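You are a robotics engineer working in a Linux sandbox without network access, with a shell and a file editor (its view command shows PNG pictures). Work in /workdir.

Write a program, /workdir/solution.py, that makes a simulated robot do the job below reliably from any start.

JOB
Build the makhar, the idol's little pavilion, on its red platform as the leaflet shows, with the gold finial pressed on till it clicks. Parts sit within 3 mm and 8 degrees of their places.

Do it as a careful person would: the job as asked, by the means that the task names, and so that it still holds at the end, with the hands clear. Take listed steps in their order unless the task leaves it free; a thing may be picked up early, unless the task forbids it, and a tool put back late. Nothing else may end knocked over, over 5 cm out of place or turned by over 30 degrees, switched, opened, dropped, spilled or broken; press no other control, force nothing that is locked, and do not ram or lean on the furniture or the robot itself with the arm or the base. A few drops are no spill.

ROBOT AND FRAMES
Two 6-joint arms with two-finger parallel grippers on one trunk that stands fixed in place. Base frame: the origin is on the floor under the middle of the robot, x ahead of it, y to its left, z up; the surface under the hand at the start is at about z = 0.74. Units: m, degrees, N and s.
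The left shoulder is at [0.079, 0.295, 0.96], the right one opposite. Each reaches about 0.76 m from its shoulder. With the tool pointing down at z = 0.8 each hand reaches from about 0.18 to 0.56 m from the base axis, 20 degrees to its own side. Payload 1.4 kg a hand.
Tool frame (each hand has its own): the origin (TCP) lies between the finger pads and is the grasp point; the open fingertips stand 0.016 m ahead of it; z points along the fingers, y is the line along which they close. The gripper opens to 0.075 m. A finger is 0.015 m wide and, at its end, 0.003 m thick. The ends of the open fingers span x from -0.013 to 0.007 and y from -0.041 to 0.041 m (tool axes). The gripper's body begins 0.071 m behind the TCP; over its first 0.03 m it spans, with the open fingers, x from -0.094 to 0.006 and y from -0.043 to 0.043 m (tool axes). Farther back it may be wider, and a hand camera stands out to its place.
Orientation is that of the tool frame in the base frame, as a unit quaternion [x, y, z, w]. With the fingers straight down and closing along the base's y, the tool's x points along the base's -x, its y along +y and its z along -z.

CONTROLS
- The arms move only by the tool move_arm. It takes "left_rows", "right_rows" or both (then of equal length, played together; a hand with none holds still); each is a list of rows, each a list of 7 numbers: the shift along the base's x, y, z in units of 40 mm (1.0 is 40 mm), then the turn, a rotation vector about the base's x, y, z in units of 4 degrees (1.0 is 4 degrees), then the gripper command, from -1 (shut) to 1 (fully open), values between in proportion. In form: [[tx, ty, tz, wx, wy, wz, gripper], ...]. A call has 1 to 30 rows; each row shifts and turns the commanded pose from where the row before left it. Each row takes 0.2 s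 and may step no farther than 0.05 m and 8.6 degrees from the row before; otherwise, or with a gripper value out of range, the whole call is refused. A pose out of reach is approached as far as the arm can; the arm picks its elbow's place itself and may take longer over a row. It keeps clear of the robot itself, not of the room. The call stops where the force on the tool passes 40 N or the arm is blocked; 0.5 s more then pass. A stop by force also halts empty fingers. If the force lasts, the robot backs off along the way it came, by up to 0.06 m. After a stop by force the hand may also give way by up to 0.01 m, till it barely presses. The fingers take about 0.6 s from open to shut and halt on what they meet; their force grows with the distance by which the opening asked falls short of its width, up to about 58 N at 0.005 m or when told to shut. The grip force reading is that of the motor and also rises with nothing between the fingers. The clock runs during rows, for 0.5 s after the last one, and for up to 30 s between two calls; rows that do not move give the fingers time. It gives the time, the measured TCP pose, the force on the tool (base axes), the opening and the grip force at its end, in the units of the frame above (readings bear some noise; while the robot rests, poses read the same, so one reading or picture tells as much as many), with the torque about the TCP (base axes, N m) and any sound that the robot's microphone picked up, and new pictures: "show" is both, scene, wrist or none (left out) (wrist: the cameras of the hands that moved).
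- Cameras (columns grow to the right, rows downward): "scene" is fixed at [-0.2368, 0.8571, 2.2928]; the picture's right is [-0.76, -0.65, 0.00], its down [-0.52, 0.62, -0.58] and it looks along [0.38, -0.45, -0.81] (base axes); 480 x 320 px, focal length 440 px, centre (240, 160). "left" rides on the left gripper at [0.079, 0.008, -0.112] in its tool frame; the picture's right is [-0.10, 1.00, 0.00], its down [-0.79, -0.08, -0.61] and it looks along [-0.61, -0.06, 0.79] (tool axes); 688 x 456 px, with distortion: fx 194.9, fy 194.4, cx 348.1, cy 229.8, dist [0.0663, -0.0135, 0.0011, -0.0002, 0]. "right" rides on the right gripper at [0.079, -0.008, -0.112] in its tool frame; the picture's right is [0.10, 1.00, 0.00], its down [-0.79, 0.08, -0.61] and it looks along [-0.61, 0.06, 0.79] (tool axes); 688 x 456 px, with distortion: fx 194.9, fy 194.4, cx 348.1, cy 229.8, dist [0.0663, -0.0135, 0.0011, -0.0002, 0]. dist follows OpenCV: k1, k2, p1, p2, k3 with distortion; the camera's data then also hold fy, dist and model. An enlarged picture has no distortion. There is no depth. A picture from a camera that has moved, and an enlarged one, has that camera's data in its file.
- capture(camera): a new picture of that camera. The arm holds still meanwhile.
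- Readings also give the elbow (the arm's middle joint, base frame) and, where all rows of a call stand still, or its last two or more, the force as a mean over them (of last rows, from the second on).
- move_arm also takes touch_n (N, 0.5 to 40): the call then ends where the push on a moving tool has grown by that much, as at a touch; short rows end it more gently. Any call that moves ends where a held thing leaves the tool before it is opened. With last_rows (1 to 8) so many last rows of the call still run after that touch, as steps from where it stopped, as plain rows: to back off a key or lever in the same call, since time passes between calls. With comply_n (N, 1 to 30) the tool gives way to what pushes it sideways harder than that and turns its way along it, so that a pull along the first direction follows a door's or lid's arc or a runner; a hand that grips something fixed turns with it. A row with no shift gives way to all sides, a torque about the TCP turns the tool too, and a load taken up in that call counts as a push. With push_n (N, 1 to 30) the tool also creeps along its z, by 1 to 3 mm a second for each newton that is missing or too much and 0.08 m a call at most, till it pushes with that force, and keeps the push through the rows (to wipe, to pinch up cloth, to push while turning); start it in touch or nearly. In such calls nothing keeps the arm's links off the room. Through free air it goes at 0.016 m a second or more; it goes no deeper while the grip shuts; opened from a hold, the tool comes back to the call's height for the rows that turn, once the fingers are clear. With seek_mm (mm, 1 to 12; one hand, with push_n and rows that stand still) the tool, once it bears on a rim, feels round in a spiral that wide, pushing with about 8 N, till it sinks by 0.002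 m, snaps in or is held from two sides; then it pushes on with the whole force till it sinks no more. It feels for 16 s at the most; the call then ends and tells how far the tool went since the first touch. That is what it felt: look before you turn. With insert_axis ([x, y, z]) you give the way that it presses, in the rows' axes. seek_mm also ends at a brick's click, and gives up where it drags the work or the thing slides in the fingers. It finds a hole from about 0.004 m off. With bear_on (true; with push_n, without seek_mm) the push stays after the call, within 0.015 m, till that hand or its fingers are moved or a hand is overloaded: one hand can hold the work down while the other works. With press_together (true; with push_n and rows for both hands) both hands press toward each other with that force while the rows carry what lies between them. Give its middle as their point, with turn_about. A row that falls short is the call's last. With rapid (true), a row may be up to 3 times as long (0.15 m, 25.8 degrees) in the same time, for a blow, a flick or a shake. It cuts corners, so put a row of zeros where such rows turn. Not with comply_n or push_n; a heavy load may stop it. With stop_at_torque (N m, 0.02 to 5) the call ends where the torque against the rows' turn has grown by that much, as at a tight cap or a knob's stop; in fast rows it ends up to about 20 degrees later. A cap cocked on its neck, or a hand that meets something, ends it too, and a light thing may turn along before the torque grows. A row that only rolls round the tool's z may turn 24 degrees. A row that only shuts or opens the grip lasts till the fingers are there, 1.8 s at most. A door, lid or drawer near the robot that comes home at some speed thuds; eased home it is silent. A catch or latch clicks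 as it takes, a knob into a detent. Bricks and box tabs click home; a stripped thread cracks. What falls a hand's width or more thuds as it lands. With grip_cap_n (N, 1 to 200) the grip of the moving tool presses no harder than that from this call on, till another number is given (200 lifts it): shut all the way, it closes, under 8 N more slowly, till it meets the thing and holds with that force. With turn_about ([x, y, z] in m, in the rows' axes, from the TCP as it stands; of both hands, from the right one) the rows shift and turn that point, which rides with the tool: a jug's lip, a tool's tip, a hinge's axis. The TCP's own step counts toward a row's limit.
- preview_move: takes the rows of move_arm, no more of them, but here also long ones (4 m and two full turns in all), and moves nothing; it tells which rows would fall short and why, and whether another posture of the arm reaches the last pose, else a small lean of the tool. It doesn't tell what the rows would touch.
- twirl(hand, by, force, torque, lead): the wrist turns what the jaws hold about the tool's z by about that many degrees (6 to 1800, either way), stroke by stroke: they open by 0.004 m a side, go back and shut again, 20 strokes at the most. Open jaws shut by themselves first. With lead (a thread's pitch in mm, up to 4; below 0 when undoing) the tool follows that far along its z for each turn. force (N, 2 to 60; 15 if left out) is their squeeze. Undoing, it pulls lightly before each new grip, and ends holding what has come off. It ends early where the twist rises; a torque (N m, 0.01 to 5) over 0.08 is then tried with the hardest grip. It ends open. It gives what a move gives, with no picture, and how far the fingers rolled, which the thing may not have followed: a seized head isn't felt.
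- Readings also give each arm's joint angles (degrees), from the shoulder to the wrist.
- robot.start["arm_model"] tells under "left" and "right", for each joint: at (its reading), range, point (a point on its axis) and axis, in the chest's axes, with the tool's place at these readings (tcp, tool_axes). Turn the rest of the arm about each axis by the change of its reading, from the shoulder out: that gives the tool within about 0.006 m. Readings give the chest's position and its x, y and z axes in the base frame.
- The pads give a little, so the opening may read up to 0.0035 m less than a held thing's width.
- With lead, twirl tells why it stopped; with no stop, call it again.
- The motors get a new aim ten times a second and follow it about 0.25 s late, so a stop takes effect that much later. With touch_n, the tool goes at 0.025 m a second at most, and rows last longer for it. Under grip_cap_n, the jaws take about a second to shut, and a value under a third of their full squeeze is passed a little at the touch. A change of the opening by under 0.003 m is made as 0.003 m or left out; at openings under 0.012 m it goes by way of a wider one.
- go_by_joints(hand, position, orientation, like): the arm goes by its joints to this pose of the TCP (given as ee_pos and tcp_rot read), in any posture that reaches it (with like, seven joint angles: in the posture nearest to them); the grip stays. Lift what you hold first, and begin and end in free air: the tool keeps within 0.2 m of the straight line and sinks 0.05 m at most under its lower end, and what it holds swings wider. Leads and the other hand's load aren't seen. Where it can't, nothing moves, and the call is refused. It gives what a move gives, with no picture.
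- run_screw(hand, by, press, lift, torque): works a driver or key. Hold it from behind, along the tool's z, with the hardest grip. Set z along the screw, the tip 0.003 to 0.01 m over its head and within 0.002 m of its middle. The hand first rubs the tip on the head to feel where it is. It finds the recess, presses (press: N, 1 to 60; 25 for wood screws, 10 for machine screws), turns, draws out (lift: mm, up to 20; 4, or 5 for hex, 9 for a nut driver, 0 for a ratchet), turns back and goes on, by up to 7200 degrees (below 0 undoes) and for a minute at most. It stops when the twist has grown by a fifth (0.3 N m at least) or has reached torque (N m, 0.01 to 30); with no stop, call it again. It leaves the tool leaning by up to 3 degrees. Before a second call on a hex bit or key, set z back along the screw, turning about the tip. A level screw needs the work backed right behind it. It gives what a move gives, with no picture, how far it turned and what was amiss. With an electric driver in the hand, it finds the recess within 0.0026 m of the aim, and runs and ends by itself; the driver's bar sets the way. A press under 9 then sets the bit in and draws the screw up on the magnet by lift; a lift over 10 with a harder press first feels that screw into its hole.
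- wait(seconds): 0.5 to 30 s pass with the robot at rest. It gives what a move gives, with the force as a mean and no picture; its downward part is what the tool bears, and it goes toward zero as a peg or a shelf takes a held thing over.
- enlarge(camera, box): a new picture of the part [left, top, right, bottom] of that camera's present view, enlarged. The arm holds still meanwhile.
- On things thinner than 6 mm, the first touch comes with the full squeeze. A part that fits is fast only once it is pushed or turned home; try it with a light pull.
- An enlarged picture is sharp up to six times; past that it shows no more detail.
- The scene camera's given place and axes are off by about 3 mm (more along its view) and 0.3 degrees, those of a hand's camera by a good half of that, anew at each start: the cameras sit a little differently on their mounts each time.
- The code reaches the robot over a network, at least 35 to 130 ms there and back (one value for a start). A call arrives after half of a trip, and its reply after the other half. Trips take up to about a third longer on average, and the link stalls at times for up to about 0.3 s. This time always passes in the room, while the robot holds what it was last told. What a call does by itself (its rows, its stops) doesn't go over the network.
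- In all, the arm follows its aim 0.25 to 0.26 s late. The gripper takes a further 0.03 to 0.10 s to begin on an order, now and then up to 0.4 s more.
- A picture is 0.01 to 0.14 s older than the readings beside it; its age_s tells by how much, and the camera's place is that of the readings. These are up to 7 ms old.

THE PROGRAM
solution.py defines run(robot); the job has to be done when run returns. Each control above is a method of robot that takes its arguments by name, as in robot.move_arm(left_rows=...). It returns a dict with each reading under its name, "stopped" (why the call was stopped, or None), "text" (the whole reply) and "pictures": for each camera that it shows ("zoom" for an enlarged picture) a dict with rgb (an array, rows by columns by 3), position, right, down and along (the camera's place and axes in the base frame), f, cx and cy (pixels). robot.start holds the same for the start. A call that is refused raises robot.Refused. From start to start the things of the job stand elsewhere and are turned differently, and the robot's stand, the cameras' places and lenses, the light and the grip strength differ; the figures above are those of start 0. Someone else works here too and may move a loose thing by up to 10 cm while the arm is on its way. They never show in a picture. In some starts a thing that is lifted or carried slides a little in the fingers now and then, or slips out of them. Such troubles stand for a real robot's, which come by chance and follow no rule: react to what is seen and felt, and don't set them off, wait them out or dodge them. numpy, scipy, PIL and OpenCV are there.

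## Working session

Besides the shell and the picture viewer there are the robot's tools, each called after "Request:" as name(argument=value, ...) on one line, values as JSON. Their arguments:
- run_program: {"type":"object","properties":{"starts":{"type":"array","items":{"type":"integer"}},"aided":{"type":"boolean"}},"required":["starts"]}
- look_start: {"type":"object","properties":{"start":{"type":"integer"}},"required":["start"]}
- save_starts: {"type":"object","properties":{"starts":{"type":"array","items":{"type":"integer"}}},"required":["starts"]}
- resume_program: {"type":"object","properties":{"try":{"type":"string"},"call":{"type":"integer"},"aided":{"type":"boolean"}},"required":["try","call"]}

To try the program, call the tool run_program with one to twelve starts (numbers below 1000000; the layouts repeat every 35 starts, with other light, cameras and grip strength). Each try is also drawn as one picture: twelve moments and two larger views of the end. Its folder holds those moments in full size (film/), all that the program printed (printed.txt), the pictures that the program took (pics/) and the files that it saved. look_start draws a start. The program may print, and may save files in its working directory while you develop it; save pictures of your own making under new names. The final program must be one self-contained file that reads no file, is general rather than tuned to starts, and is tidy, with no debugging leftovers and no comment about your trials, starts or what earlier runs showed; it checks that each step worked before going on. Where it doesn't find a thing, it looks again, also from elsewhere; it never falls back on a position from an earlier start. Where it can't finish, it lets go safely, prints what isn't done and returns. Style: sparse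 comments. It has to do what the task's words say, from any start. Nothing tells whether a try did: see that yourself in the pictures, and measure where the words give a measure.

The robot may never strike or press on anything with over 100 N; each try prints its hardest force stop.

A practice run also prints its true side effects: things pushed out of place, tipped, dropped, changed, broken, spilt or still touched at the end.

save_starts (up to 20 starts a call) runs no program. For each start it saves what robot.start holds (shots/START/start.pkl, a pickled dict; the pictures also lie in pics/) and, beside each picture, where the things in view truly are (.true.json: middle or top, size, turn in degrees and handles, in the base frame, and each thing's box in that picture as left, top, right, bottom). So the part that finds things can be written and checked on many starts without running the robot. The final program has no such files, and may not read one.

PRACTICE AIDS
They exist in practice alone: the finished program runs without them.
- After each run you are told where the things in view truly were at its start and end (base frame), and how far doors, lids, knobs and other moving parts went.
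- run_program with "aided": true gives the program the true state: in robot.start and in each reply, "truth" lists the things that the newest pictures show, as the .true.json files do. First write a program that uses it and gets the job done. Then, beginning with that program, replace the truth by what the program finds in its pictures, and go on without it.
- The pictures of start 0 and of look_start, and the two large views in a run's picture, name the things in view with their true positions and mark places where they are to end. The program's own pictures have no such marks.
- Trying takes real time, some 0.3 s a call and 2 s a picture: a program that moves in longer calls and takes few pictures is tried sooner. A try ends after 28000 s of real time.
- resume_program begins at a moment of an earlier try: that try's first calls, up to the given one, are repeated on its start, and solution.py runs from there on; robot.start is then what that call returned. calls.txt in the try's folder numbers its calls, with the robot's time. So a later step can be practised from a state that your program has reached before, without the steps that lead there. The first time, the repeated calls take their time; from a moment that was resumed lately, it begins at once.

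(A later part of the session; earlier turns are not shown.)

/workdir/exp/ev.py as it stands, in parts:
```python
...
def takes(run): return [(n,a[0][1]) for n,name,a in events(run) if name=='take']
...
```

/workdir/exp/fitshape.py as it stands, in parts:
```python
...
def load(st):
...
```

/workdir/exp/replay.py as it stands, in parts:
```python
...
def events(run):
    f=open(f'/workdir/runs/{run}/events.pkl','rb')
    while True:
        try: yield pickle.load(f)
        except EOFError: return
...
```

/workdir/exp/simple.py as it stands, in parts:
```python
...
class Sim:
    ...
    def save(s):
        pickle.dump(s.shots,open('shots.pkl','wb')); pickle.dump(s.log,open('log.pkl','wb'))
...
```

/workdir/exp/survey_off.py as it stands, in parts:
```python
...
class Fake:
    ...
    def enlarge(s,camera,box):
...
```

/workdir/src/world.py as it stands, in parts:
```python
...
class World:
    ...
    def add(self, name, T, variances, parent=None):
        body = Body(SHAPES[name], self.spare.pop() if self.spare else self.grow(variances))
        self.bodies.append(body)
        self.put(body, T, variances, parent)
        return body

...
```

View /tmp/a.png

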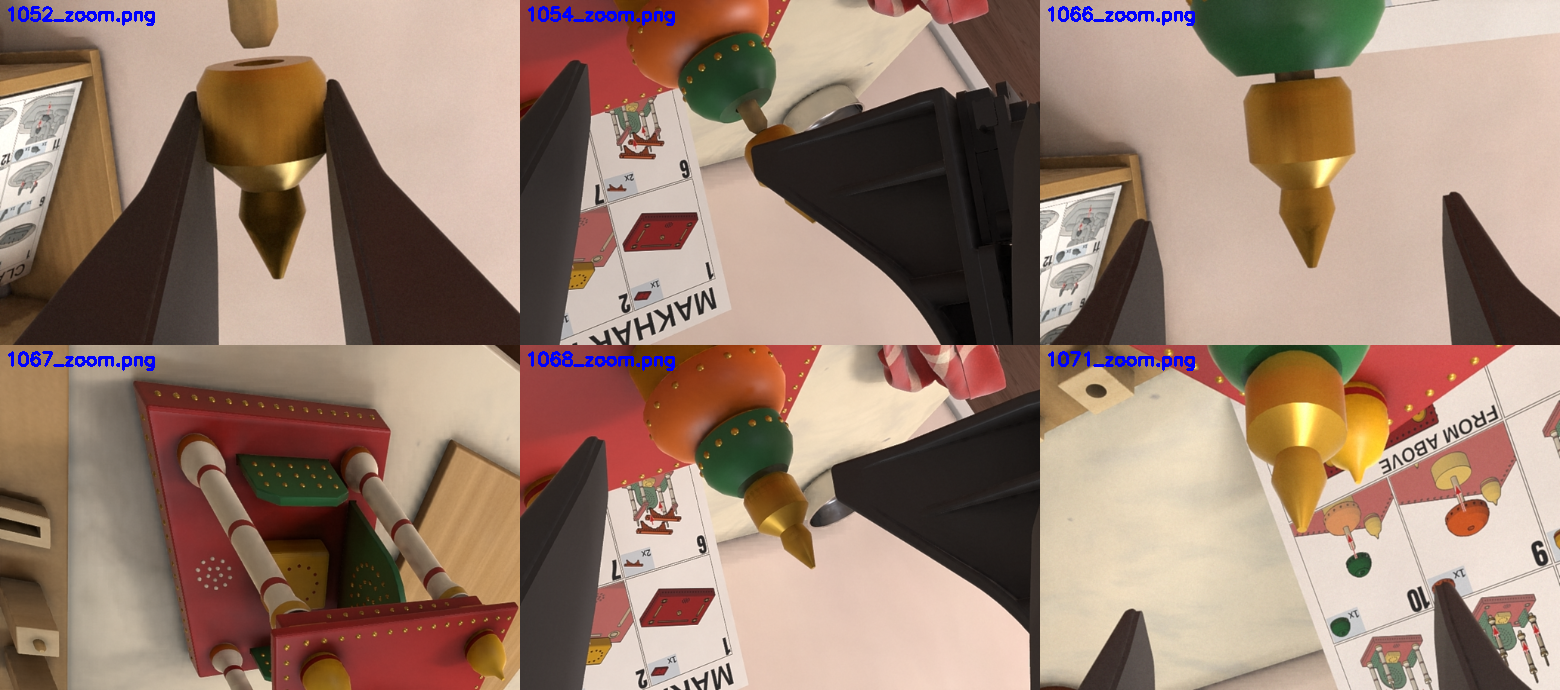

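```bash
cd /workdir && python - <<'E'
import cv2,numpy as np
ims=[]
for n in (431,432,433):
    im=cv2.imread(f'runs/054_start324/k/{n}.jpg'); print(im.shape)
    im=cv2.resize(im,(620,411)); cv2.putText(im,str(n),(5,20),0,.6,(255,0,0),2); ims.append(im)
cv2.imwrite('/tmp/a.png',np.hstack(ims))
E
cat src/sight.py
```

```text
(452, 688, 3)
(452, 688, 3)
(452, 688, 3)
from shapes import *
import cv2

cv2.setNumThreads(1)


def paint_table():
    """How well each of 64 x 64 x 64 colours suits each paint."""
    colours = (np.stack(grid(*[np.arange(64)] * 3), -1)[:, None] * 4 + 2) / 255
    h, s, v = cv2.cvtColor(colours.astype(np.float32), cv2.COLOR_RGB2HSV)[:, 0].T
    h = np.where(h > 270, h - 360, h)

    def hue(a, b, c, d):
        return ramp(h, a, b) * ramp(h, d, c) * ramp(v, 0.04, 0.12)

    glare = 0.25 * ramp(v, 0.93, 1.0)
    table = np.ones((ANY + 1, len(h)), np.float32)
    table[RED] = hue(-35, -20, 8, 17) * ramp(s, 0.2, 0.38)
    table[ORANGE] = hue(5, 12, 28, 38) * ramp(s + glare, 0.45, 0.65)
    table[YELLOW] = hue(26, 36, 62, 75) * ramp(s + glare + 0.012 * np.clip(h - 38, 0, 10), 0.5, 0.72)
    table[GOLD] = hue(22, 32, 60, 72) * ramp(s + glare, 0.45, 0.68)
    table[GREEN] = hue(70, 95, 170, 190) * ramp(s, 0.18, 0.35)
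    table[CREAM] = ramp(s, 0.55, 0.35) * ramp(v, 0.2, 0.35)
    table[WOOD] = hue(15, 25, 50, 62) * ramp(s + s * glare, 0.18, 0.36) * ramp(s, 0.85, 0.68)
    table[BLACK] = ramp(s, 0.45, 0.3) * ramp(v, 0.55, 0.4)
    table[THIN_RED] = hue(-35, -20, 22, 30) * ramp(s, 0.2, 0.3)
    table[WARM] = table[:GOLD].max(0)
    return table


PAINTS = paint_table()
OPPONENT = np.array([[0.2, 0.2, 0.2], [0.7, -0.7, 0], [0.35, 0.35, -0.7]], np.float32).T


def colour_index(rgb):
    c = rgb.astype(np.int32) >> 2
    return c[..., 0] << 12 | c[..., 1] << 6 | c[..., 2]


def tone(rgb):
    return np.log(rgb.astype(np.float32) + 20) @ OPPONENT


def suits(inside, outside, inner, outer):
    """How well the colours on both sides of an edge agree with its paints."""
    a, b = PAINTS[inside, inner], PAINTS[outside, outer]
    a = a * np.where(inside == HOLE, 1 - 0.6 * PAINTS[outside, inner], 1)
    b = b * np.where((outside == ANY) & (inside != CREAM), 1 - 0.7 * PAINTS[inside, outer], 1)
    return (0.08 + 0.92 * a) * (0.15 + 0.85 * b)


def first_hit(eye, rays, things):
    """Distance along unit rays to the first solid of `things` (shape, pose), and its paint."""
    depth, paint = np.full(len(rays), np.inf), np.full(len(rays), ANY)
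    for shape, T in things:
        to = apply(T, shape.centre) - eye
        ahead = rays @ to
        near = np.flatnonzero((to @ to - ahead ** 2 < shape.radius ** 2) & (ahead > -shape.radius))
        if not len(near):
            continue
        origin, local = (eye - T[:3, 3]) @ T[:3, :3], rays[near] @ T[:3, :3]
        for solid in shape.solids:
            slope = solid.planes[:, :3] @ local.T + 1e-12
            t = -(solid.planes[:, :3] @ origin + solid.planes[:, 3])[:, None] / slope
            enter, leave = np.where(slope < 0, t, 0).max(0), np.where(slope > 0, t, 9).min(0)
            hit = (enter < leave) & (enter < depth[near])
            depth[near[hit]], paint[near[hit]] = enter[hit], solid.paint
    return depth, paint


def moved(T, centre, d):
    R = rotation(d[3:6])
    return pose(centre + d[:3] + R @ (T[:3, 3] - centre), R @ T[:3, :3])


def difference(T, centre, T2):
    """The twist about `centre` that takes T to T2."""
    D = T2 @ inv(T)
    return np.r_[apply(D, centre) - centre, rotvec(D[:3, :3])]


def camera_pose(data):
    return pose(data["position"], rotation(rotvec(np.stack([data["right"], data["down"], data["along"]], 1))))


class Fit:
    def __init__(self, T, info=None, quality=0.0, count=0, surprise=0.0):
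        self.T, self.info, self.quality, self.count, self.surprise = T, info, quality, count, surprise


class Picture:
    def __init__(self, data, T, gains=(1, 1, 1)):
        self.rgb = cv2.transform(np.ascontiguousarray(data["rgb"]), np.diag(gains).astype(float))
        self.T, self.f, self.c = T, data["f"], np.array([data["cx"], data["cy"]]) - 0.5
        self.size = np.array(self.rgb.shape[1::-1])
        self.levels, self.coarse = {}, {}

    def level(self, k):
        if k not in self.levels:
            self.levels[k] = cv2.pyrDown(self.level(k - 1)) if k else self.rgb
        return self.levels[k]

    def project(self, points):
        p = (points - self.T[:3, 3]) @ self.T[:3, :3]
        z = np.maximum(p[..., 2], 1e-3)
        return p[..., :2] / z[..., None] * self.f + self.c, z

    def rays(self, pixels):
        xy = (np.asarray(pixels, float) - self.c) / self.f
        return unit(np.concatenate([xy, np.ones_like(xy[..., :1])], -1) @ self.T[:3, :3].T)

    def on_plane(self, pixels, z):
        rays = self.rays(pixels)
        return self.T[:3, 3] + rays * (z - self.T[2, 3]) / np.minimum(rays[..., 2:], -1e-3)

    def speckled(self, centre, radius):
        """Whether there are reddish specks round a level ring."""
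        u = self.project(centre + np.vstack([r * spokes(90) for r in np.linspace(0.8, 1.2, 9) * radius]))[0]
        x, y = np.clip(u.round().astype(int), 0, self.size - 1).T
        greenness = (self.rgb[y, x, 1] + 5.0) / (self.rgb[y, x, 0] + 5.0)
        return np.percentile(greenness, 4) < 0.9 * np.median(greenness)

    def slopes(self, pixels, z):
        """Pixels per metre of motion in the room."""
        R = self.T[:3, :3]
        return (self.f * R.T[:2] - (pixels - self.c)[:, :, None] * R[:, 2]) / z[:, None, None]

    def outline(self, shape, T, others, spacing=4, most=300):
        """Visible edge samples: point, pixel, normal in the picture, paint inside, paint outside."""
        eye = self.T[:3, 3]
        e = shape.edges(apply(inv(T), eye))
        points = apply(T, e[:, :3])
        u, z = self.project(points)
        keep = (z > 0.03) & (u > 4).all(1) & (u < self.size - 5).all(1)
        e, points, u, z = e[keep], points[keep], u[keep], z[keep]
        S = self.slopes(u, z) @ T[:3, :3]
        n = unit((S @ e[:, 3:6, None])[:, ::-1, 0] * [1, -1])
        n *= np.sign((n * (S @ e[:, 6:9, None])[:, :, 0]).sum(1, keepdims=True))
        cell = (u // spacing) @ [8, 8000] + (np.arctan2(n[:, 1], n[:, 0]) + 3.5) // 0.9
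        keep = np.unique(cell, return_index=True)[1]
        keep = keep[np.linspace(0, len(keep) - 1, min(len(keep), 2 * most)).astype(int)]
        inside, outside, points, u, n = e[keep, 9].astype(int), e[keep, 10].astype(int), points[keep], u[keep], n[keep]
        depth, paint = first_hit(eye, self.rays(u + 2.0 * n * (outside == ANY)[:, None]), [(shape, T)] + others)
        far = norm(points - eye, axis=1)
        keep = np.flatnonzero((depth > far - 0.0025) & ((paint != inside) | (outside != ANY)))
        keep = keep[np.linspace(0, len(keep) - 1, min(len(keep), most)).astype(int)]
        return points[keep], u[keep], n[keep], inside[keep], outside[keep]

    def agreement(self, outline, pixels, k):
        """How well the k times halved picture shows an outline at each of many places (sample, place, xy)."""
        _, _, n, inside, outside = outline
        if k not in self.coarse:
            image = cv2.copyMakeBorder(self.level(k), 1, 1, 1, 1, cv2.BORDER_CONSTANT)
            self.coarse[k] = colour_index(image).ravel(), tone(image).reshape(-1, 3), np.array(image.shape[1::-1])
        index, tones, size = self.coarse[k]
        a, b = (np.clip((pixels / 2 ** k + way * n[:, None] + 1.5).astype(int), 0, size - 1) @ [1, size[0]] for way in (-1.3, 1.3))
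        step = np.sqrt(np.square(np.take(tones, a, 0) - np.take(tones, b, 0)) @ np.ones(3, np.float32))
        return (step / (step + 0.12) * suits(inside[:, None], outside[:, None], index[a], index[b]) * (index[b] > 0)).mean(0)

    def shifts(self, outline, spread, k, count):
        """The best shifts of a whole outline in the picture."""
        outline = [v[::1 + len(v) // 90] for v in outline]
        reach = np.ceil(np.minimum(3.3 * np.sqrt(np.diag(spread)) / 2 ** k + 1, 30))
        off = np.stack(np.meshgrid(*[np.arange(-r, r + 1) for r in reach]), -1) * 2 ** k
        score = self.agreement(outline, outline[1][:, None] + off.reshape(-1, 2), k).reshape(off.shape[:2])
        score *= np.exp(-0.02 * (off @ np.linalg.inv(spread + 4 ** k * np.eye(2)) * off).sum(-1))
        peaks = (score >= cv2.dilate(score, np.ones((5, 5)))) & (score > 0.75 * score.max())
        return off[peaks][np.argsort(-score[peaks])[:count]]

    def sweep(self, shape, T, k):
        """The best level shift of a pose: its score and the shifted pose."""
        outline = self.outline(shape, T, [], 2 ** k, 70)
        if len(outline[0]) < 12:
            return 0, T
        off = np.stack(grid(*[np.arange(-6, 7) * shape.radius / 14] * 2, 0), 1)
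        score = self.agreement(outline, self.project(outline[0][:, None] + off)[0], k)
        return score.max(), shifted(T, off[score.argmax()])

    def crossings(self, outline, k, reach):
        """The three likeliest edge positions along each normal, in pixels, and their scores."""
        _, u, n, inside, outside = outline
        steps = np.r_[-reach - 6:reach + 4]
        line = u[:, None] / 2 ** k + n[:, None] * steps[:, None]
        across = (n[:, ::-1] * [1, -1])[:, None]
        rgb = sum(cv2.remap(self.level(k), (line + s * across).astype(np.float32), None, cv2.INTER_LINEAR,
                            borderMode=cv2.BORDER_REPLICATE).astype(np.float32) for s in (-1, 0, 1)) / 3
        slope = norm((rgb[:, 7:-2] - rgb[:, 5:-4]) @ OPPONENT, axis=2)
        index, tones = colour_index(rgb), tone(rgb)
        step = norm(tones[:, 7:-2] - tones[:, 5:-4], axis=2)
        # a rim mirrors its surroundings, so the paint may show only a little farther in
        near, deep = (suits(inside[:, None], outside[:, None], inner, index[:, 8:-1]) for inner in (index[:, 4:-5], index[:, :-9]))
        score = step ** 2 / (step ** 2 + 0.05 ** 2) * np.maximum(near, 0.6 * deep * (outside == ANY)[:, None])
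        score *= np.sqrt(slope / (cv2.dilate(slope, np.ones((1, 9))) + 1e-6))
        left, mid, right = slope[:, :-2], slope[:, 1:-1], slope[:, 2:]
        score = score[:, 1:-1] * ((mid >= left) & (mid > right))
        place = steps[7:-4] + np.clip(0.5 * (right - left) / (2 * mid - left - right + 1e-6), -0.5, 0.5)
        best = np.argsort(-score, axis=1)[:, :3]
        return np.take_along_axis(place, best, 1) * 2 ** k, np.take_along_axis(score, best, 1)

    def refine(self, shape, T0, prior, d, others, passes):
        """Fits a shape's edges. `prior` is the information about its twist d from the pose T0."""
        centre = apply(T0, shape.centre)
        for k, reach in passes:
            outline = points, u, n, _, outside = self.outline(shape, moved(T0, centre, d), others, 3 + 2 * k, 140 if k else 300)
            if len(u) < 12:
                return Fit(T0)
            place, score = self.crossings(outline, k, reach)
            along = (n[:, None] @ self.slopes(*self.project(points)))[:, 0]
            # the whole silhouette, and each stretch of it, may lie a little off the model
            stretch = ((points - centre) / shape.radius * 1.2).round() @ [16, 128, 1024] + (np.arctan2(*n.T) * 4 / np.pi).round() % 8
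            J = np.hstack([along, np.cross(points - centre - d[:3], along), (outside == ANY)[:, None], stretch[:, None] == np.unique(stretch)])
            weight = np.eye(J.shape[1]) / (0.2 ** 2 + (0.1 * MM * norm(along, axis=1).mean()) ** 2)
            weight[:6, :6], weight[6, 6] = prior, weight[6, 6] / 2
            d = start = np.pad(d[:6], (0, J.shape[1] - 6))
            for sigma in np.geomspace(reach / 2.5, 0.7, 7) * 2 ** k:
                gap = place - (J @ (d - start))[:, None]
                w = score * np.exp(-0.5 * (gap / sigma) ** 2)
                w /= (w.sum(1, keepdims=True) + 0.15) * sigma ** 2
                info = (J.T * w.sum(1)) @ J + weight
                d = d + np.linalg.solve(info, J.T @ (w * gap).sum(1) - weight @ d)
        gap = place - (J @ (d - start))[:, None]
        match = (np.minimum(2.5 * score, 1) * np.exp(-0.5 * (gap / 2 ** k / 1.2) ** 2)).max(1)
        info = info[:6, :6] - info[:6, 6:] @ np.linalg.solve(info[6:, 6:], info[6:, :6])
        alone = np.linalg.solve(info - 0.7 * prior, info @ d[:6])
        fit = Fit(moved(T0, centre, alone), info - prior, match.mean(), len(u), d[:6] @ prior @ d[:6])
        fit.detail = (outline, place, score, gap, match, d[6])  # dev
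        return fit

    def fit(self, shape, T, spread, others, tries=3):
        """Finds a shape near the pose T, whose twist about its centre has the covariance `spread`."""
        outline = self.outline(shape, T, others)
        if len(outline[0]) < 12:
            return Fit(T)
        points, u = outline[:2]
        S = self.slopes(*self.project(points))
        J = np.concatenate([S, np.cross((points - apply(T, shape.centre))[:, None], S)], 2)
        mean = J.mean(0)
        shift = mean @ spread @ mean.T
        warp = np.sqrt(((J - mean) @ spread * (J - mean)).sum((1, 2)).max())
        width = np.sqrt(np.linalg.eigvalsh(shift)[1])
        finest = max(0, int(np.log2(max(np.ptp(u, axis=0).max(), 1) / 14)))
        k = min(int(np.ceil(np.log2(max(width / 6, warp / 3, 1)))), finest, 4)
        prior = np.linalg.inv(spread + 1e-10 * np.eye(6))
        starts = [np.zeros(6)]
        if width > 2.5:
            gain = spread @ mean.T @ np.linalg.inv(shift + 0.25 * 4 ** k * np.eye(2))
            starts = [gain @ s for s in self.shifts(outline, shift, k, tries)] or starts
        coarse = min(int(np.ceil(np.log2(max(warp / 4, 2 ** k / 3, 1)))), finest, 3)
        passes = [(j, 9) for j in range(coarse, 0, -1)] + [(0, 9)] + [(0, 5)] * int(width + warp > 2.5)
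        fits = [self.refine(shape, T, prior, d, others, passes) for d in starts]
        return max(fits, key=lambda f: f.quality - 0.003 * f.surprise)
```

View /tmp/a.png

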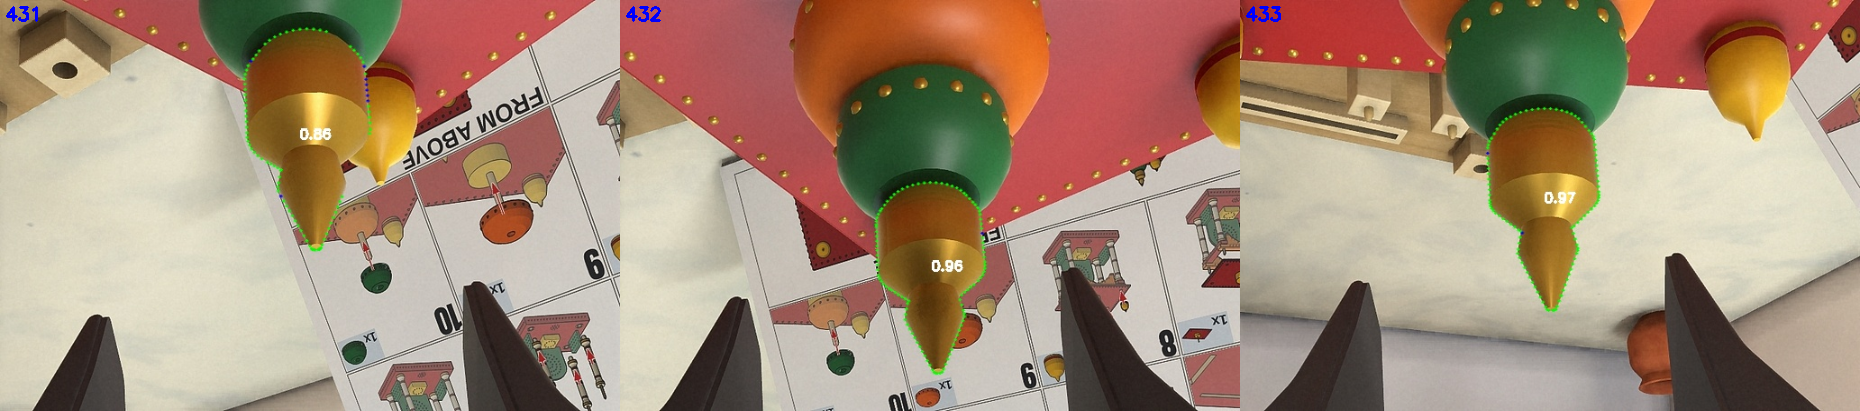

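```bash
cd /workdir && cat exp/odd_looks.py | head -50; cat src/kin.py; PYTHONPATH=exp:src:$PYTHONPATH python - <<'E'
import pickle,numpy as np,job
f=open('runs/054_start324/events.pkl','rb')
while True:
    try: n,name,a=pickle.load(f)
    except EOFError: break
    if name=='take' and 1100<=n<=1130:
        r=a[0][1]; print(n,r['time_s'],r['left_joint angles'],r['left_ee_pos'],r['left_ft_force'],r['left_torque'],r['left_width'])
E
```

```text
from ev import *
import re,bisect
rows=[]
for d in sorted(glob.glob('/workdir/runs/0[2-5]*_start*/events.pkl')):
    run=d.split('/')[-2]
    if run[:3] not in ('022','023','027','030','038','054'): continue
    try: tk=takes(run)
    except Exception as e: continue
    ns=[n for n,_ in tk]; built=False; seen=set()
    for l in open(d.replace('events.pkl','out.txt')):
        built|=' PLACED seat' in l
        m=re.match(r'(\d+) LOOK (left|right) (.*) share (\S+) n (\d+) q (\S+) s (\d+) \[(.*)\] ?(\S*) ',l)
        if not(m and built) or m[3] in ('back panel',) or float(m[4])<.4: continue
        n=int(m[1]); k=bisect.bisect_right(ns,n)-1; r=tk[k][1]; h=m[2]
        if (k,h) in seen: continue
        seen.add((k,h)); a=r[h+'_joint angles']; v=np.array(m[8].split(),float)
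        moved_=abs(np.array(a)-tk[k-1][1][h+'_joint angles']).max()
        rows.append((a[3],a[4],moved_,norm(v[:3]),abs(v[2]),m[9]=='MISS',int(run.split('start')[1]),int(run[:3]),n,norm(r[h+'_ft_force'])))
R=np.array(rows,float); np.save('/tmp/odd.npy',R); odd=(R[:,4]>5)|(R[:,5]>0)
print(len(R),odd.sum())
for lo,hi in ((0,28),(28,34),(34,40),(40,46),(46,55),(55,70),(70,180)):
    s=(R[:,0]>=lo)&(R[:,0]<hi); print('elbow',lo,hi,[f'{(odd&s&t).sum()}/{(s&t).sum()}' for t in (R[:,1]<60,(R[:,1]>=60)&(R[:,1]<78),R[:,1]>=78)],'moved/still',[f'{(odd&s&t).sum()}/{(s&t).sum()}' for t in (R[:,2]>1,R[:,2]<=1)])
import numpy as np
from scipy.spatial.transform import Rotation

rad, deg = np.radians, np.degrees
X, Y, UP = np.eye(3)
norm = np.linalg.norm
HANDS = ("left", "right")


def unit(v):
    v = np.asarray(v, float)
    return v / np.maximum(np.linalg.norm(v, axis=-1, keepdims=True), 1e-12)


def rotation(w):
    return Rotation.from_rotvec(w).as_matrix()


def rotvec(R):
    return Rotation.from_matrix(R).as_rotvec()


def pose(p=(0, 0, 0), R=None, yaw=0.0):
    R = rotation(np.multiply.outer(yaw, UP)) if R is None else R
    T = np.zeros(np.broadcast_shapes(np.shape(p)[:-1], R.shape[:-2]) + (4, 4))
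    T[..., :3, :3], T[..., :3, 3], T[..., 3, 3] = R, p, 1
    return T


def turn(axis, degrees):
    return pose(R=rotation(np.multiply.outer(rad(degrees), axis)))


def inv(T):
    return pose(-T[:3, :3].T @ T[:3, 3], T[:3, :3].T)


def apply(T, points):
    return np.asarray(points, float) @ T[:3, :3].T + T[:3, 3]


def shifted(T, d):
    return pose(T[..., :3, 3] + d, T[..., :3, :3])


def tool_pose(p, yaw, lean):
    """Fingers down, heading `yaw`, tips swung forward by `lean` about the closing line."""
    return pose(p, yaw=yaw) @ turn(Y, 180 - deg(lean))


def ramp(v, a, b):
    return np.clip((v - a) / (b - a), 0, 1)


def grid(*axes):
    return [a.ravel() for a in np.meshgrid(*axes, indexing="ij")]


SHOULDER, UPPER, FORE, FORE_BEND, WRIST, HAND, CRANK = 0.02, 0.264, 0.2523, rad(13.76), 0.0739, 0.1667, 0.044
LOW = rad([-120, -88, 14, -88, -88, -118])
HIGH = rad([120, 118, 175, 88, 88, 118])
BASE = {"left": np.array([0.0598, 0.3001, 0.96]), "right": np.array([0.0598, -0.2999, 0.96])}


def frames(base, q):
    """Elbow, wrist centres, tool position and tool axes for rows of joint angles."""
    q = np.asarray(q, float)
    out = np.stack([np.cos(q[..., 0]), np.sin(q[..., 0]), 0 * q[..., 0]], -1)
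    side = np.cross(UP, out)

    def ray(a):
        return np.sin(a)[..., None] * out + np.cos(a)[..., None] * UP

    pitch = q[..., 1] + q[..., 2] + q[..., 3]
    elbow = base + SHOULDER * out + UPPER * ray(q[..., 1])
    wrist = elbow + FORE * ray(q[..., 1] + q[..., 2] - FORE_BEND)
    hub = wrist + WRIST * ray(pitch)
    z = np.cos(q[..., 4:5]) * ray(pitch) + np.sin(q[..., 4:5]) * side
    x0 = ray(pitch + np.pi / 2)
    x = np.cos(q[..., 5:6]) * x0 + np.sin(q[..., 5:6]) * np.cross(z, x0)
    return elbow, wrist, hub, hub + HAND * z + CRANK * x, np.stack([x, np.cross(z, x), z], -1)


def forward(base, q):
    p, R = frames(base, q)[3:]
    return pose(p, R)


def joints(base, T, stretch=False, least=2.5):
    """Joint angles for tool poses. Where the arm is too short they are NaN, or those of the nearly stretched arm."""
    x, z = T[..., :3, 0], T[..., :3, 2]
    hub = T[..., :3, 3] - HAND * z - CRANK * x - base
    turn = np.arctan2(hub[..., 1], hub[..., 0])
    out = np.stack([np.cos(turn), np.sin(turn), 0 * turn], -1)
    pitch = np.arctan2((z * out).sum(-1), z[..., 2]) % (2 * np.pi)
    swing = np.arcsin(np.clip((z * np.cross(UP, out)).sum(-1), -1, 1))
    r = np.hypot(hub[..., 0], hub[..., 1]) - WRIST * np.sin(pitch) - SHOULDER
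    h = hub[..., 2] - WRIST * np.cos(pitch)
    c = (r * r + h * h - UPPER ** 2 - FORE ** 2) / (2 * UPPER * FORE)
    bend = np.where((abs(c) < 1) | stretch, np.arccos(np.clip(c, -1, np.cos(rad(least)))), np.nan)
    lift = np.arctan2(r, h) - np.arctan2(FORE * np.sin(bend), UPPER + FORE * np.cos(bend))
    x0 = np.cos(pitch)[..., None] * out - np.sin(pitch)[..., None] * UP
    roll = np.arctan2((x * np.cross(z, x0)).sum(-1), (x * x0).sum(-1))
    return np.stack([turn, lift, bend + FORE_BEND, pitch - lift - bend - FORE_BEND, swing, roll], -1)
1100 1083.0 [27.3, 4.2, 0.0, 110.9, 2.6, 88.6, -2.6] [0.4844, 0.0783, 1.0238] [5.1, -2.7, -0.9] [-0.04, -0.14, -0.01] 0.0203
1102 1086.1 [27.2, 4.3, 0.0, 110.8, 3.4, 88.4, -2.7] [0.4836, 0.0794, 1.0203] [-0.3, 0.2, 1.0] [0.0, -0.04, 0.04] 0.0203
1103 1087.1 [27.3, 4.5, 0.0, 112.3, 0.4, 88.6, -2.5] [0.4858, 0.0781, 1.0169] [-1.8, 1.3, 0.8] [0.04, 0.05, -0.04] 0.0203
1105 1090.2 [27.3, 4.5, 0.0, 112.2, 0.9, 88.5, -2.7] [0.4851, 0.0786, 1.0164] [0.5, -0.3, 2.5] [0.0, -0.07, -0.01] 0.0203
1106 1091.2 [27.8, 4.4, 0.0, 112.3, 0.7, 89.3, -2.5] [0.4841, 0.0765, 1.0172] [1.0, 0.7, -1.2] [-0.05, -0.04, -0.09] 0.0203
1107 1092.4 [27.8, 4.4, 0.0, 112.3, 0.7, 89.1, -2.5] [0.484, 0.0762, 1.0172] [2.1, 1.1, -0.7] [0.08, -0.07, 0.04] 0.0502
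1108 1093.8 [27.6, 0.5, 0.0, 114.7, 1.7, 89.0, -2.8] [0.4709, 0.0845, 1.0267] [4.7, -1.6, -0.1] [-0.04, -0.09, 0.03] 0.0502
1109 1095.2 [27.4, -4.2, 0.0, 117.2, 4.0, 89.0, -2.8] [0.4537, 0.0947, 1.0345] [6.5, -2.7, 2.4] [-0.02, -0.05, -0.1] 0.0502
1114 1097.8 [28.2, 36.1, 0.0, 34.3, 83.8, 90.0, -2.9] [0.4585, 0.0888, 1.0764] [1.1, -0.3, 1.9] [-0.04, -0.03, -0.05] 0.0502
1116 1099.0 [28.3, 36.2, 0.0, 33.5, 84.0, 90.1, -2.9] [0.4593, 0.0875, 1.0794] [4.4, -0.1, 4.4] [-0.02, 0.0, -0.09] 0.0502
1117 1100.4 [28.6, 39.0, 0.0, 25.7, 88.4, 89.8, -2.8] [0.4571, 0.0851, 1.0895] [2.7, -1.3, 1.0] [0.07, -0.03, 0.0] 0.0502
1118 1102.0 [28.5, 35.1, 0.0, 23.3, 87.6, 90.2, -2.8] [0.4544, 0.0893, 1.132] [3.2, -1.8, 2.6] [-0.01, 0.06, -0.08] 0.0502
1119 1105.4 [30.8, 38.6, 0.0, 31.5, 87.4, 98.4, 12.7] [0.4513, 0.0838, 1.0681] [5.4, -2.9, 4.7] [0.01, 0.14, -0.07] 0.0502
1121 1106.5 [30.9, 38.6, 0.0, 31.5, 87.4, 98.4, 12.7] [0.4512, 0.0837, 1.0677] [-1.7, 1.1, -0.5] [-0.02, 0.03, -0.06] 0.0502
1122 1107.9 [31.8, 38.7, 0.0, 27.6, 87.1, 98.6, 13.5] [0.454, 0.0731, 1.0853] [5.0, -2.1, 2.5] [-0.08, 0.18, 0.01] 0.0502
1123 1109.3 [31.6, 36.6, 0.0, 25.3, 87.9, 98.7, 13.5] [0.4502, 0.0776, 1.1115] [-0.8, 0.3, -2.0] [-0.09, 0.0, 0.02] 0.0502
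1125 1111.8 [21.7, 31.1, 0.0, 47.8, 75.3, 68.7, -33.6] [0.4696, 0.097, 1.0618] [-2.7, -0.8, -2.8] [0.08, -0.04, 0.1] 0.0502
1127 1113.4 [22.7, 31.8, 0.0, 50.9, 71.2, 69.2, -33.1] [0.4761, 0.0865, 1.0451] [2.1, 0.1, 4.4] [0.0, 0.09, -0.07] 0.0502
1129 1114.5 [22.5, 31.8, 0.0, 51.2, 70.7, 69.2, -33.3] [0.4782, 0.0877, 1.0437] [-2.6, 0.2, -0.4] [-0.02, 0.15, -0.03] 0.0502
1130 1115.7 [23.4, 33.0, 0.0, 52.7, 68.2, 69.8, -32.6] [0.4816, 0.0786, 1.0294] [5.3, -1.2, 3.4] [-0.03, 0.13, -0.12] 0.0502
```

```bash
cd /workdir && cat > exp/sol_creep.py <<'E'
import pickle
def run(robot):
    f=open('peek.txt','w'); log=[]
    def show(tag,r):
        p=r.get('pictures',{}).get('zoom')
        print(tag,{k:r[k] for k in r if k in('time_s','left_ee_pos','left_tcp_rot','left_joint angles','left_ft_force')},p and {k:p[k] for k in p if k!='rgb'},file=f,flush=True)
        log.append((tag,{k:v for k,v in r.items() if k!='arm_model'}))
    show('start',robot.start)
    box=[270,190,430,296]
    show('zoom',robot.enlarge(camera='left',box=box))
    show('zoom',robot.enlarge(camera='left',box=box))
    show('wait',robot.wait(seconds=0.5))
    show('zoom',robot.enlarge(camera='left',box=box))
    show('wait',robot.wait(seconds=2))
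    show('zoom',robot.enlarge(camera='left',box=box))
    robot.enlarge(camera='right',box=[100,40,588,365])
    robot.enlarge(camera='scene',box=[160,60,400,220])
    pickle.dump(log,open('log.pkl','wb'))
E
cp exp/sol_creep.py solution.py
```

```text
(no output)
```

Request:
resume_program(try="056_start359", call=1014)

```text
start 359: the program ran to its end; ended at 954 s after 8 calls; force stops 0; side effects: none; picture: runs/057_start359/film.png
truly, at the start (base frame, m): red platform middle [0.482, 0.07, 0.759], turned 15.0 degrees; yellow seat middle [0.354, 0.246, 0.76], turned 57.0 degrees; green back panel middle [0.533, -0.335, 0.812], turned 0.0 degrees; green railing middle [0.488, -0.125, 0.779], turned -90.0 degrees; green railing middle [0.488, -0.225, 0.779], turned -90.0 degrees; cream pillar middle [0.66, -0.345, 0.859], turned -90.0 degrees; cream pillar middle [0.66, -0.265, 0.859], turned -90.0 degrees; cream pillar middle [0.66, -0.185, 0.859], turned -90.0 degrees; cream pillar middle [0.66, -0.105, 0.859], turned -90.0 degrees; red beam middle [0.384, -0.175, 0.766], turned -90.0 degrees; orange arch middle [0.422, -0.288, 0.765], turned 4.0 degrees; red beam middle [0.438, -0.175, 0.766], turned -90.0 degrees; orange arch middle [0.599, -0.18, 0.783], turned -90.0 degrees; red roof middle [0.593, 0.315, 0.794], turned -90.0 degrees; yellow corner dome middle [0.576, 0.45, 0.768], turned 160.0 degrees; yellow corner dome middle [0.394, 0.472, 0.768], turned 67.0 degrees
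truly, at the end (base frame, m): red platform middle [0.482, 0.07, 0.759], turned 15.0 degrees; yellow seat middle [0.481, 0.074, 0.777], turned 15.0 degrees; green back panel middle [0.469, 0.123, 0.816], turned 15.0 degrees; green railing middle [0.558, 0.09, 0.783], turned -75.0 degrees; green railing middle [0.407, 0.049, 0.783], turned 105.0 degrees; cream pillar middle [0.422, -0.004, 0.857], turned -87.0 degrees; cream pillar middle [0.572, 0.037, 0.857], turned -61.0 degrees; cream pillar middle [0.393, 0.103, 0.857], turned -58.0 degrees; cream pillar middle [0.544, 0.143, 0.857], turned -34.0 degrees; red beam middle [0.407, 0.05, 0.924], turned -75.0 degrees; orange arch middle [0.497, 0.017, 0.915], turned -165.0 degrees; red beam middle [0.558, 0.09, 0.924], turned -75.0 degrees; orange arch middle [0.468, 0.123, 0.915], turned -165.0 degrees; red roof middle [0.483, 0.069, 0.984], turned -165.0 degrees; yellow corner dome middle [0.573, 0.037, 0.964], turned 131.0 degrees; yellow corner dome middle [0.422, -0.004, 0.964], turned 172.0 degrees
```

```bash
cd /workdir && cp keep/solution056.py solution.py; cat runs/057_start359/peek.txt | cut -c1-700; ls runs/057_start359/pics; cat runs/056_start359/pics/1071_zoom.json
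```

```text
start {'time_s': 949.7, 'left_ee_pos': [0.4585, 0.0911, 1.0772], 'left_tcp_rot': [0.26, 0.94, -0.051, 0.217], 'left_ft_force': [2.7, -1.4, 3.2], 'left_joint angles': [27.8, 35.8, 0.0, 34.5, 83.9, 89.7, -3.0]} None
zoom {} {'position': array([0.3588, 0.1572, 1.1457]), 'right': array([0.5823, 0.8108, 0.0595]), 'down': array([ 0.3309, -0.3033,  0.8936]), 'along': array([ 0.7426, -0.5007, -0.4449]), 'f': 835.1, 'cx': 335.9, 'cy': 170.4, 'age_s': 0.026}
zoom {} {'position': array([0.3589, 0.1571, 1.146 ]), 'right': array([0.5822, 0.8108, 0.0606]), 'down': array([ 0.3273, -0.3019,  0.8954]), 'along': array([ 0.7443, -0.5015, -0.4411]), 'f': 835.1, 'cx': 335.9, 'cy': 170.4, 'age_s': 0.029}
wait {'time_s': 950.8, 'left_ee_pos': [0.4586, 0.0913, 1.0774], 'left_tcp_rot': [0.26, 0.939, -0.051, 0.218], 'left_ft_force': [2.7, -2.4, 4.1], 'left_joint angles': [27.8, 35.8, 0.0, 34.5, 83.9, 89.7, -3.0]} None
zoom {} {'position': array([0.3586, 0.1572, 1.1451]), 'right': array([0.5824, 0.8108, 0.0593]), 'down': array([ 0.3336, -0.3049,  0.8921]), 'along': array([ 0.7413, -0.4997, -0.448 ]), 'f': 835.1, 'cx': 335.9, 'cy': 170.4, 'age_s': 0.047}
wait {'time_s': 953.5, 'left_ee_pos': [0.4586, 0.0912, 1.0771], 'left_tcp_rot': [0.26, 0.94, -0.051, 0.217], 'left_ft_force': [3.8, -1.4, 3.6], 'left_joint angles': [27.8, 35.8, 0.0, 34.5, 83.9, 89.7, -3.0]} None
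zoom {} {'position': array([0.3587, 0.1572, 1.1449]), 'right': array([0.5825, 0.8107, 0.0593]), 'down': array([ 0.3342, -0.3054,  0.8917]), 'along': array([ 0.741 , -0.4996, -0.4488]), 'f': 835.1, 'cx': 335.9, 'cy': 170.4, 'age_s': 0.042}
1072_zoom.json
1072_zoom.png
1073_zoom.json
1073_zoom.png
1075_zoom.json
1075_zoom.png
1077_zoom.json
1077_zoom.png
1078_zoom.json
1078_zoom.png
1079_zoom.json
1079_zoom.png
{"position": [0.3588, 0.157, 1.1458], "right": [0.5823, 0.8108, 0.0601], "down": [0.3301, -0.3033, 0.8939], "along": [0.7429, -0.5006, -0.4443], "f": 1154.1, "cx": 332.8, "cy": 486.7, "age_s": 0.036}
```

```bash
cd /workdir && python - <<'E'
import cv2,numpy as np
ims=[]
for n in (1072,1073,1075,1077,1078,1079):
    im=cv2.imread(f'runs/057_start359/pics/{n}_zoom.png')
    im=cv2.resize(im,(620,411)); cv2.putText(im,str(n),(5,20),0,.6,(255,0,0),2); ims.append(im)
cv2.imwrite('/tmp/a.png',np.vstack([np.hstack(ims[:3]),np.hstack(ims[3:])]))
E
```

```text
(no output)
```

View /tmp/a.png

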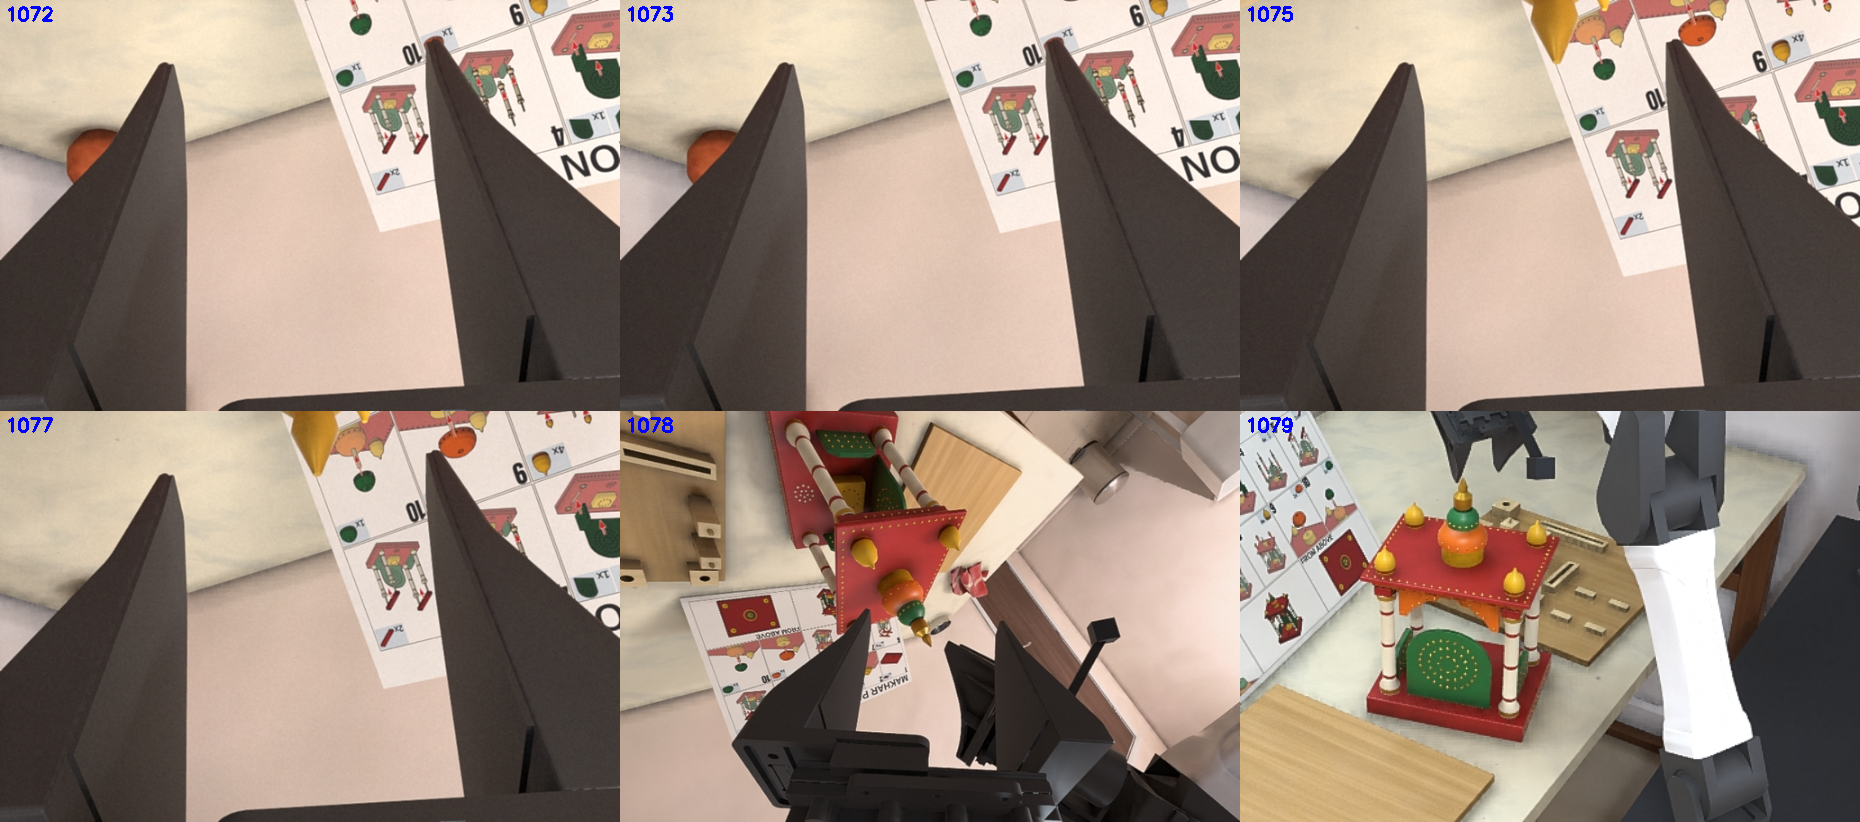

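```bash
cd /workdir; cat runs/057_start359/calls.txt | tail -9; cat exp/ev.py | head -40; cat > exp/odd_speed.py <<'E'
from ev import *
import re,bisect
rows=[]
for d in sorted(glob.glob('/workdir/runs/0[2-5]*_start*/events.pkl')):
    run=d.split('/')[-2]
    if run[:3] not in ('022','023','027','030','038','054'): continue
    try: tk=takes(run)
    except Exception as e: continue
    ns=[n for n,_ in tk]; built=False; seen=set()
    for l in open(d.replace('events.pkl','out.txt')):
        built|=' PLACED seat' in l
        m=re.match(r'(\d+) LOOK (left|right) (.*) share (\S+) n (\d+) q (\S+) s (\d+) \[(.*)\] ?(\S*) ',l)
        if not(m and built) or m[3] in ('back panel',) or float(m[4])<.25: continue
        n=int(m[1]); k=bisect.bisect_right(ns,n)-1; r=tk[k][1]; h=m[2]
        if (k,h) in seen: continue
        seen.add((k,h)); a=np.array(r[h+'_joint angles']); v=np.array(m[8].split(),float)
        dq=a-tk[k-1][1][h+'_joint angles']; dt=r['time_s']-tk[k-1][1]['time_s']
        rows.append((*a,*dq,dt,*v,int(m[7]),m[9]=='MISS',int(run.split('start')[1]),int(run[:3]),n,m[3] in('platform','roof')))
R=np.array(rows,float); np.save('/tmp/odd2.npy',R); print(R.shape)
E
PYTHONPATH=exp:src:$PYTHONPATH python exp/odd_speed.py; python - <<'E'
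import numpy as np
R=np.load('/tmp/odd2.npy'); a=R[:,:7]; dq=R[:,7:14]; dt=R[:,14]; v=R[:,15:21]; s=R[:,21]; miss=R[:,22]>0
odd=(abs(v[:,2])>4)
mv=abs(dq).max(1)>10
for j in (0,1,3,4,5,6):
    sp=dq[:,j]/np.maximum(dt-.6,.3)
    print('joint',j,' '.join(f'[{lo},{hi}) {(odd&t).sum()}/{t.sum()} z{np.median(v[t,2]) if t.any() else 0:.1f}' for lo,hi in ((-99,-30),(-30,-20),(-20,-10),(-10,10),(10,20),(20,30),(30,99)) for t in [mv&(sp>=lo)&(sp<hi)]))
print('still',(odd&~mv).sum(),(~mv).sum())
for r in R[odd&mv][:70]: print(int(r[24]),int(r[23]),int(r[25]),r[:7].round(0)[[0,1,3,4,5,6]],r[7:14].round(0)[[0,1,3,4,5,6]],round(r[14],1),r[15:18].round(0),int(r[21]),'MISS'*int(r[22]),int(r[26]))
E
```

```text
1014 949.7 s move_arm
1015 949.7 s enlarge
1016 949.8 s enlarge
1017 950.8 s wait
1018 950.9 s enlarge
1019 953.5 s wait
1020 953.5 s enlarge
1021 953.5 s enlarge
1022 953.6 s enlarge
from cp import *
def events(run):
    f=open(f'/workdir/runs/{run}/events.pkl','rb')
    while True:
        try: yield pickle.load(f)
        except EOFError: return
def takes(run): return [(n,a[0][1]) for n,name,a in events(run) if name=='take']
if __name__=='__main__':
    for n,r in takes(sys.argv[1]):
        if int(sys.argv[2])<=n<=int(sys.argv[3]):
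            h=sys.argv[4]; print(n,r['time_s'],r[h+'_ee_pos'],r[h+'_joint angles'],r[h+'_ft_force'],r[h+'_torque'],r['stopped'] and r['text'][-250:])
(13417, 27)
joint 0 [-99,-30) 0/0 z0.0 [-30,-20) 0/0 z0.0 [-20,-10) 2/348 z-0.0 [-10,10) 23/3242 z-0.1 [10,20) 2/718 z0.0 [20,30) 0/67 z0.1 [30,99) 0/0 z0.0
joint 1 [-99,-30) 0/0 z0.0 [-30,-20) 0/4 z0.6 [-20,-10) 4/115 z0.1 [-10,10) 18/3986 z-0.0 [10,20) 4/246 z-0.2 [20,30) 1/24 z-0.2 [30,99) 0/0 z0.0
joint 3 [-99,-30) 1/9 z-0.1 [-30,-20) 0/55 z-0.1 [-20,-10) 3/345 z-0.1 [-10,10) 22/3549 z-0.1 [10,20) 1/388 z0.1 [20,30) 0/26 z0.4 [30,99) 0/3 z0.6
joint 4 [-99,-30) 0/3 z1.5 [-30,-20) 1/64 z0.1 [-20,-10) 2/500 z-0.0 [-10,10) 18/3472 z-0.0 [10,20) 5/266 z0.0 [20,30) 0/54 z-0.1 [30,99) 1/16 z-0.1
joint 5 [-99,-30) 0/1 z-0.6 [-30,-20) 0/12 z0.4 [-20,-10) 4/390 z0.1 [-10,10) 21/3728 z-0.0 [10,20) 2/212 z-0.0 [20,30) 0/32 z-0.0 [30,99) 0/0 z0.0
joint 6 [-99,-30) 1/72 z0.1 [-30,-20) 6/328 z-0.0 [-20,-10) 5/743 z-0.1 [-10,10) 11/1979 z-0.1 [10,20) 1/740 z-0.0 [20,30) 3/472 z0.1 [30,99) 0/41 z0.2
still 23 9042
22 11 653 [ 20.   1. 100.  52. 126. -64.] [ 12. -26.  -9.  36.  12. -94.] 4.1 [ 3. -5.  4.] 12 MISS 1
22 25 552 [ -11.   57.   66.   80.   34. -113.] [ -46.   26.   -4.   24.  -75. -144.] 5.2 [ 1. -0. -8.] 4  0
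23 13 168 [ 56.  17.  81.  56.  92. -93.] [ 14. -38.  20.  20.  31. -54.] 3.2 [-0.  2.  8.] 1  0
23 13 508 [ 77.  22.  86.  55. 112. -62.] [ 20. -32.  19.  22.  40. -34.] 3.1 [ 1.  0. -5.] 1  0
23 18 2048 [-26.  60.  56.  82.  44. 102.] [-19.  60. -51.   2. -48. 144.] 6.6 [-16.  -3.  22.] 15 MISS 0
23 23 1049 [  8.  18.  58.  54.  55. -84.] [ 12.  20. -50. -26. -37. -44.] 4.3 [ 2.  4. -4.] 7 MISS 1
23 23 1581 [-4. 12. 81. 59. 94. 13.] [-26.   1.  -3.   0.  17.  30.] 3.1 [  9. -21.   8.] 34 MISS 1
23 26 278 [ 44.  53.  69.  21.  58. -33.] [ 37.  28. -39. -11.  19.  19.] 5.3 [-1.  2. -5.] 18  0
23 26 722 [ -13.   48.   82.   61.   36. -107.] [  4.   0.   7. -11.  -2.   5.] 1.9 [ 0. -3. -6.] 26  0
23 26 735 [ 56. -39. 114.  35.  88. -29.] [ 92. -31.  15. -42.   0. -16.] 6.3 [-5.  5.  9.] 6  0
27 58 951 [  7.  27.  96.  65. 124. -38.] [ 26.  -3. -28.  75.   8. -72.] 4.5 [ -4.  -3. -10.] 4  0
27 64 648 [  9.  23. 127. -10.  67. -32.] [-11.  39. -11. -12.  16. -89.] 4.3 [-20. -14. -12.] 22 MISS 1
27 74 803 [ 34. -62. 143.  42.  97. -48.] [ -3. -29.  15.  15.  10. -37.] 2.4 [-3. -2. -4.] 7 MISS 1
30 42 664 [  8.  32. 102.  51. 100. -84.] [ 19.  13.  29. -27.  14.   3.] 3.3 [  4.   6. -10.] 21  0
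30 42 670 [-13.  34. 100.  51.  78.  75.] [-22.   5.   4.  -9. -22. 159.] 6.7 [  0.  -3. -10.] 32  0
30 54 601 [ -8.  42. 142. -75.  76. -95.] [  4.  66.  10. -85.   8. -27.] 4.3 [-3.  1. -8.] 5  0
30 61 883 [ 65.  41. 106. -25.  93.   8.] [ -5.  15.  27. -59.  -1.  67.] 3.9 [ 1. -3.  5.] 7 MISS 0
38 143 159 [  4.   1. 108.  54.  42. -37.] [ 39.   6.  11. -23. -44. -20.] 3.5 [1. 2. 5.] 4  1
38 158 743 [ 26. -59. 144.  42.  87. -52.] [ 13. -30.  -0.  40.  21. -42.] 2.9 [-3. -2. -6.] 10 MISS 1
38 158 780 [-18.  37.  87.  78. 102. -53.] [ -0.  -9.  -0.   0.   9. -52.] 2.4 [ -2. -10.   8.] 31 MISS 0
54 324 1115 [28. 36. 34. 84. 90. -3.] [  1.  40. -83.  80.   1.  -0.] 2.6 [ -5.   4. -11.] 33  0
54 324 1120 [31. 39. 32. 87. 98. 13.] [ 2.  4.  8. -0.  8. 16.] 3.4 [ 5. -3. 11.] 31  0
54 331 615 [  4.  78.  23.  72.  32. -84.] [-39.  66. -85.  54. -39.   3.] 5.0 [ 0.  8. 10.] 3 MISS 0
54 331 617 [  7.  74.  35.  60.  33. -79.] [  3.  -4.  11. -12.   1.   6.] 1.9 [-4. -0. -5.] 9  0
54 335 704 [  0.   8. 110.  70. 138. -54.] [  18.    1.  -36.   64.   -9. -117.] 5.8 [12. -2. -6.] 19 MISS 0
54 339 808 [-6. 79. 37. 23. 96.  9.] [ -0.   7. -12.   3.  -0.  -0.] 1.5 [-1.  0. -9.] 20  0
54 339 813 [-10.  67.  54.  21.  79.  -8.] [ -4.   2.  -4.   5. -17. -17.] 1.6 [ 2. -1.  8.] 15  0
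```

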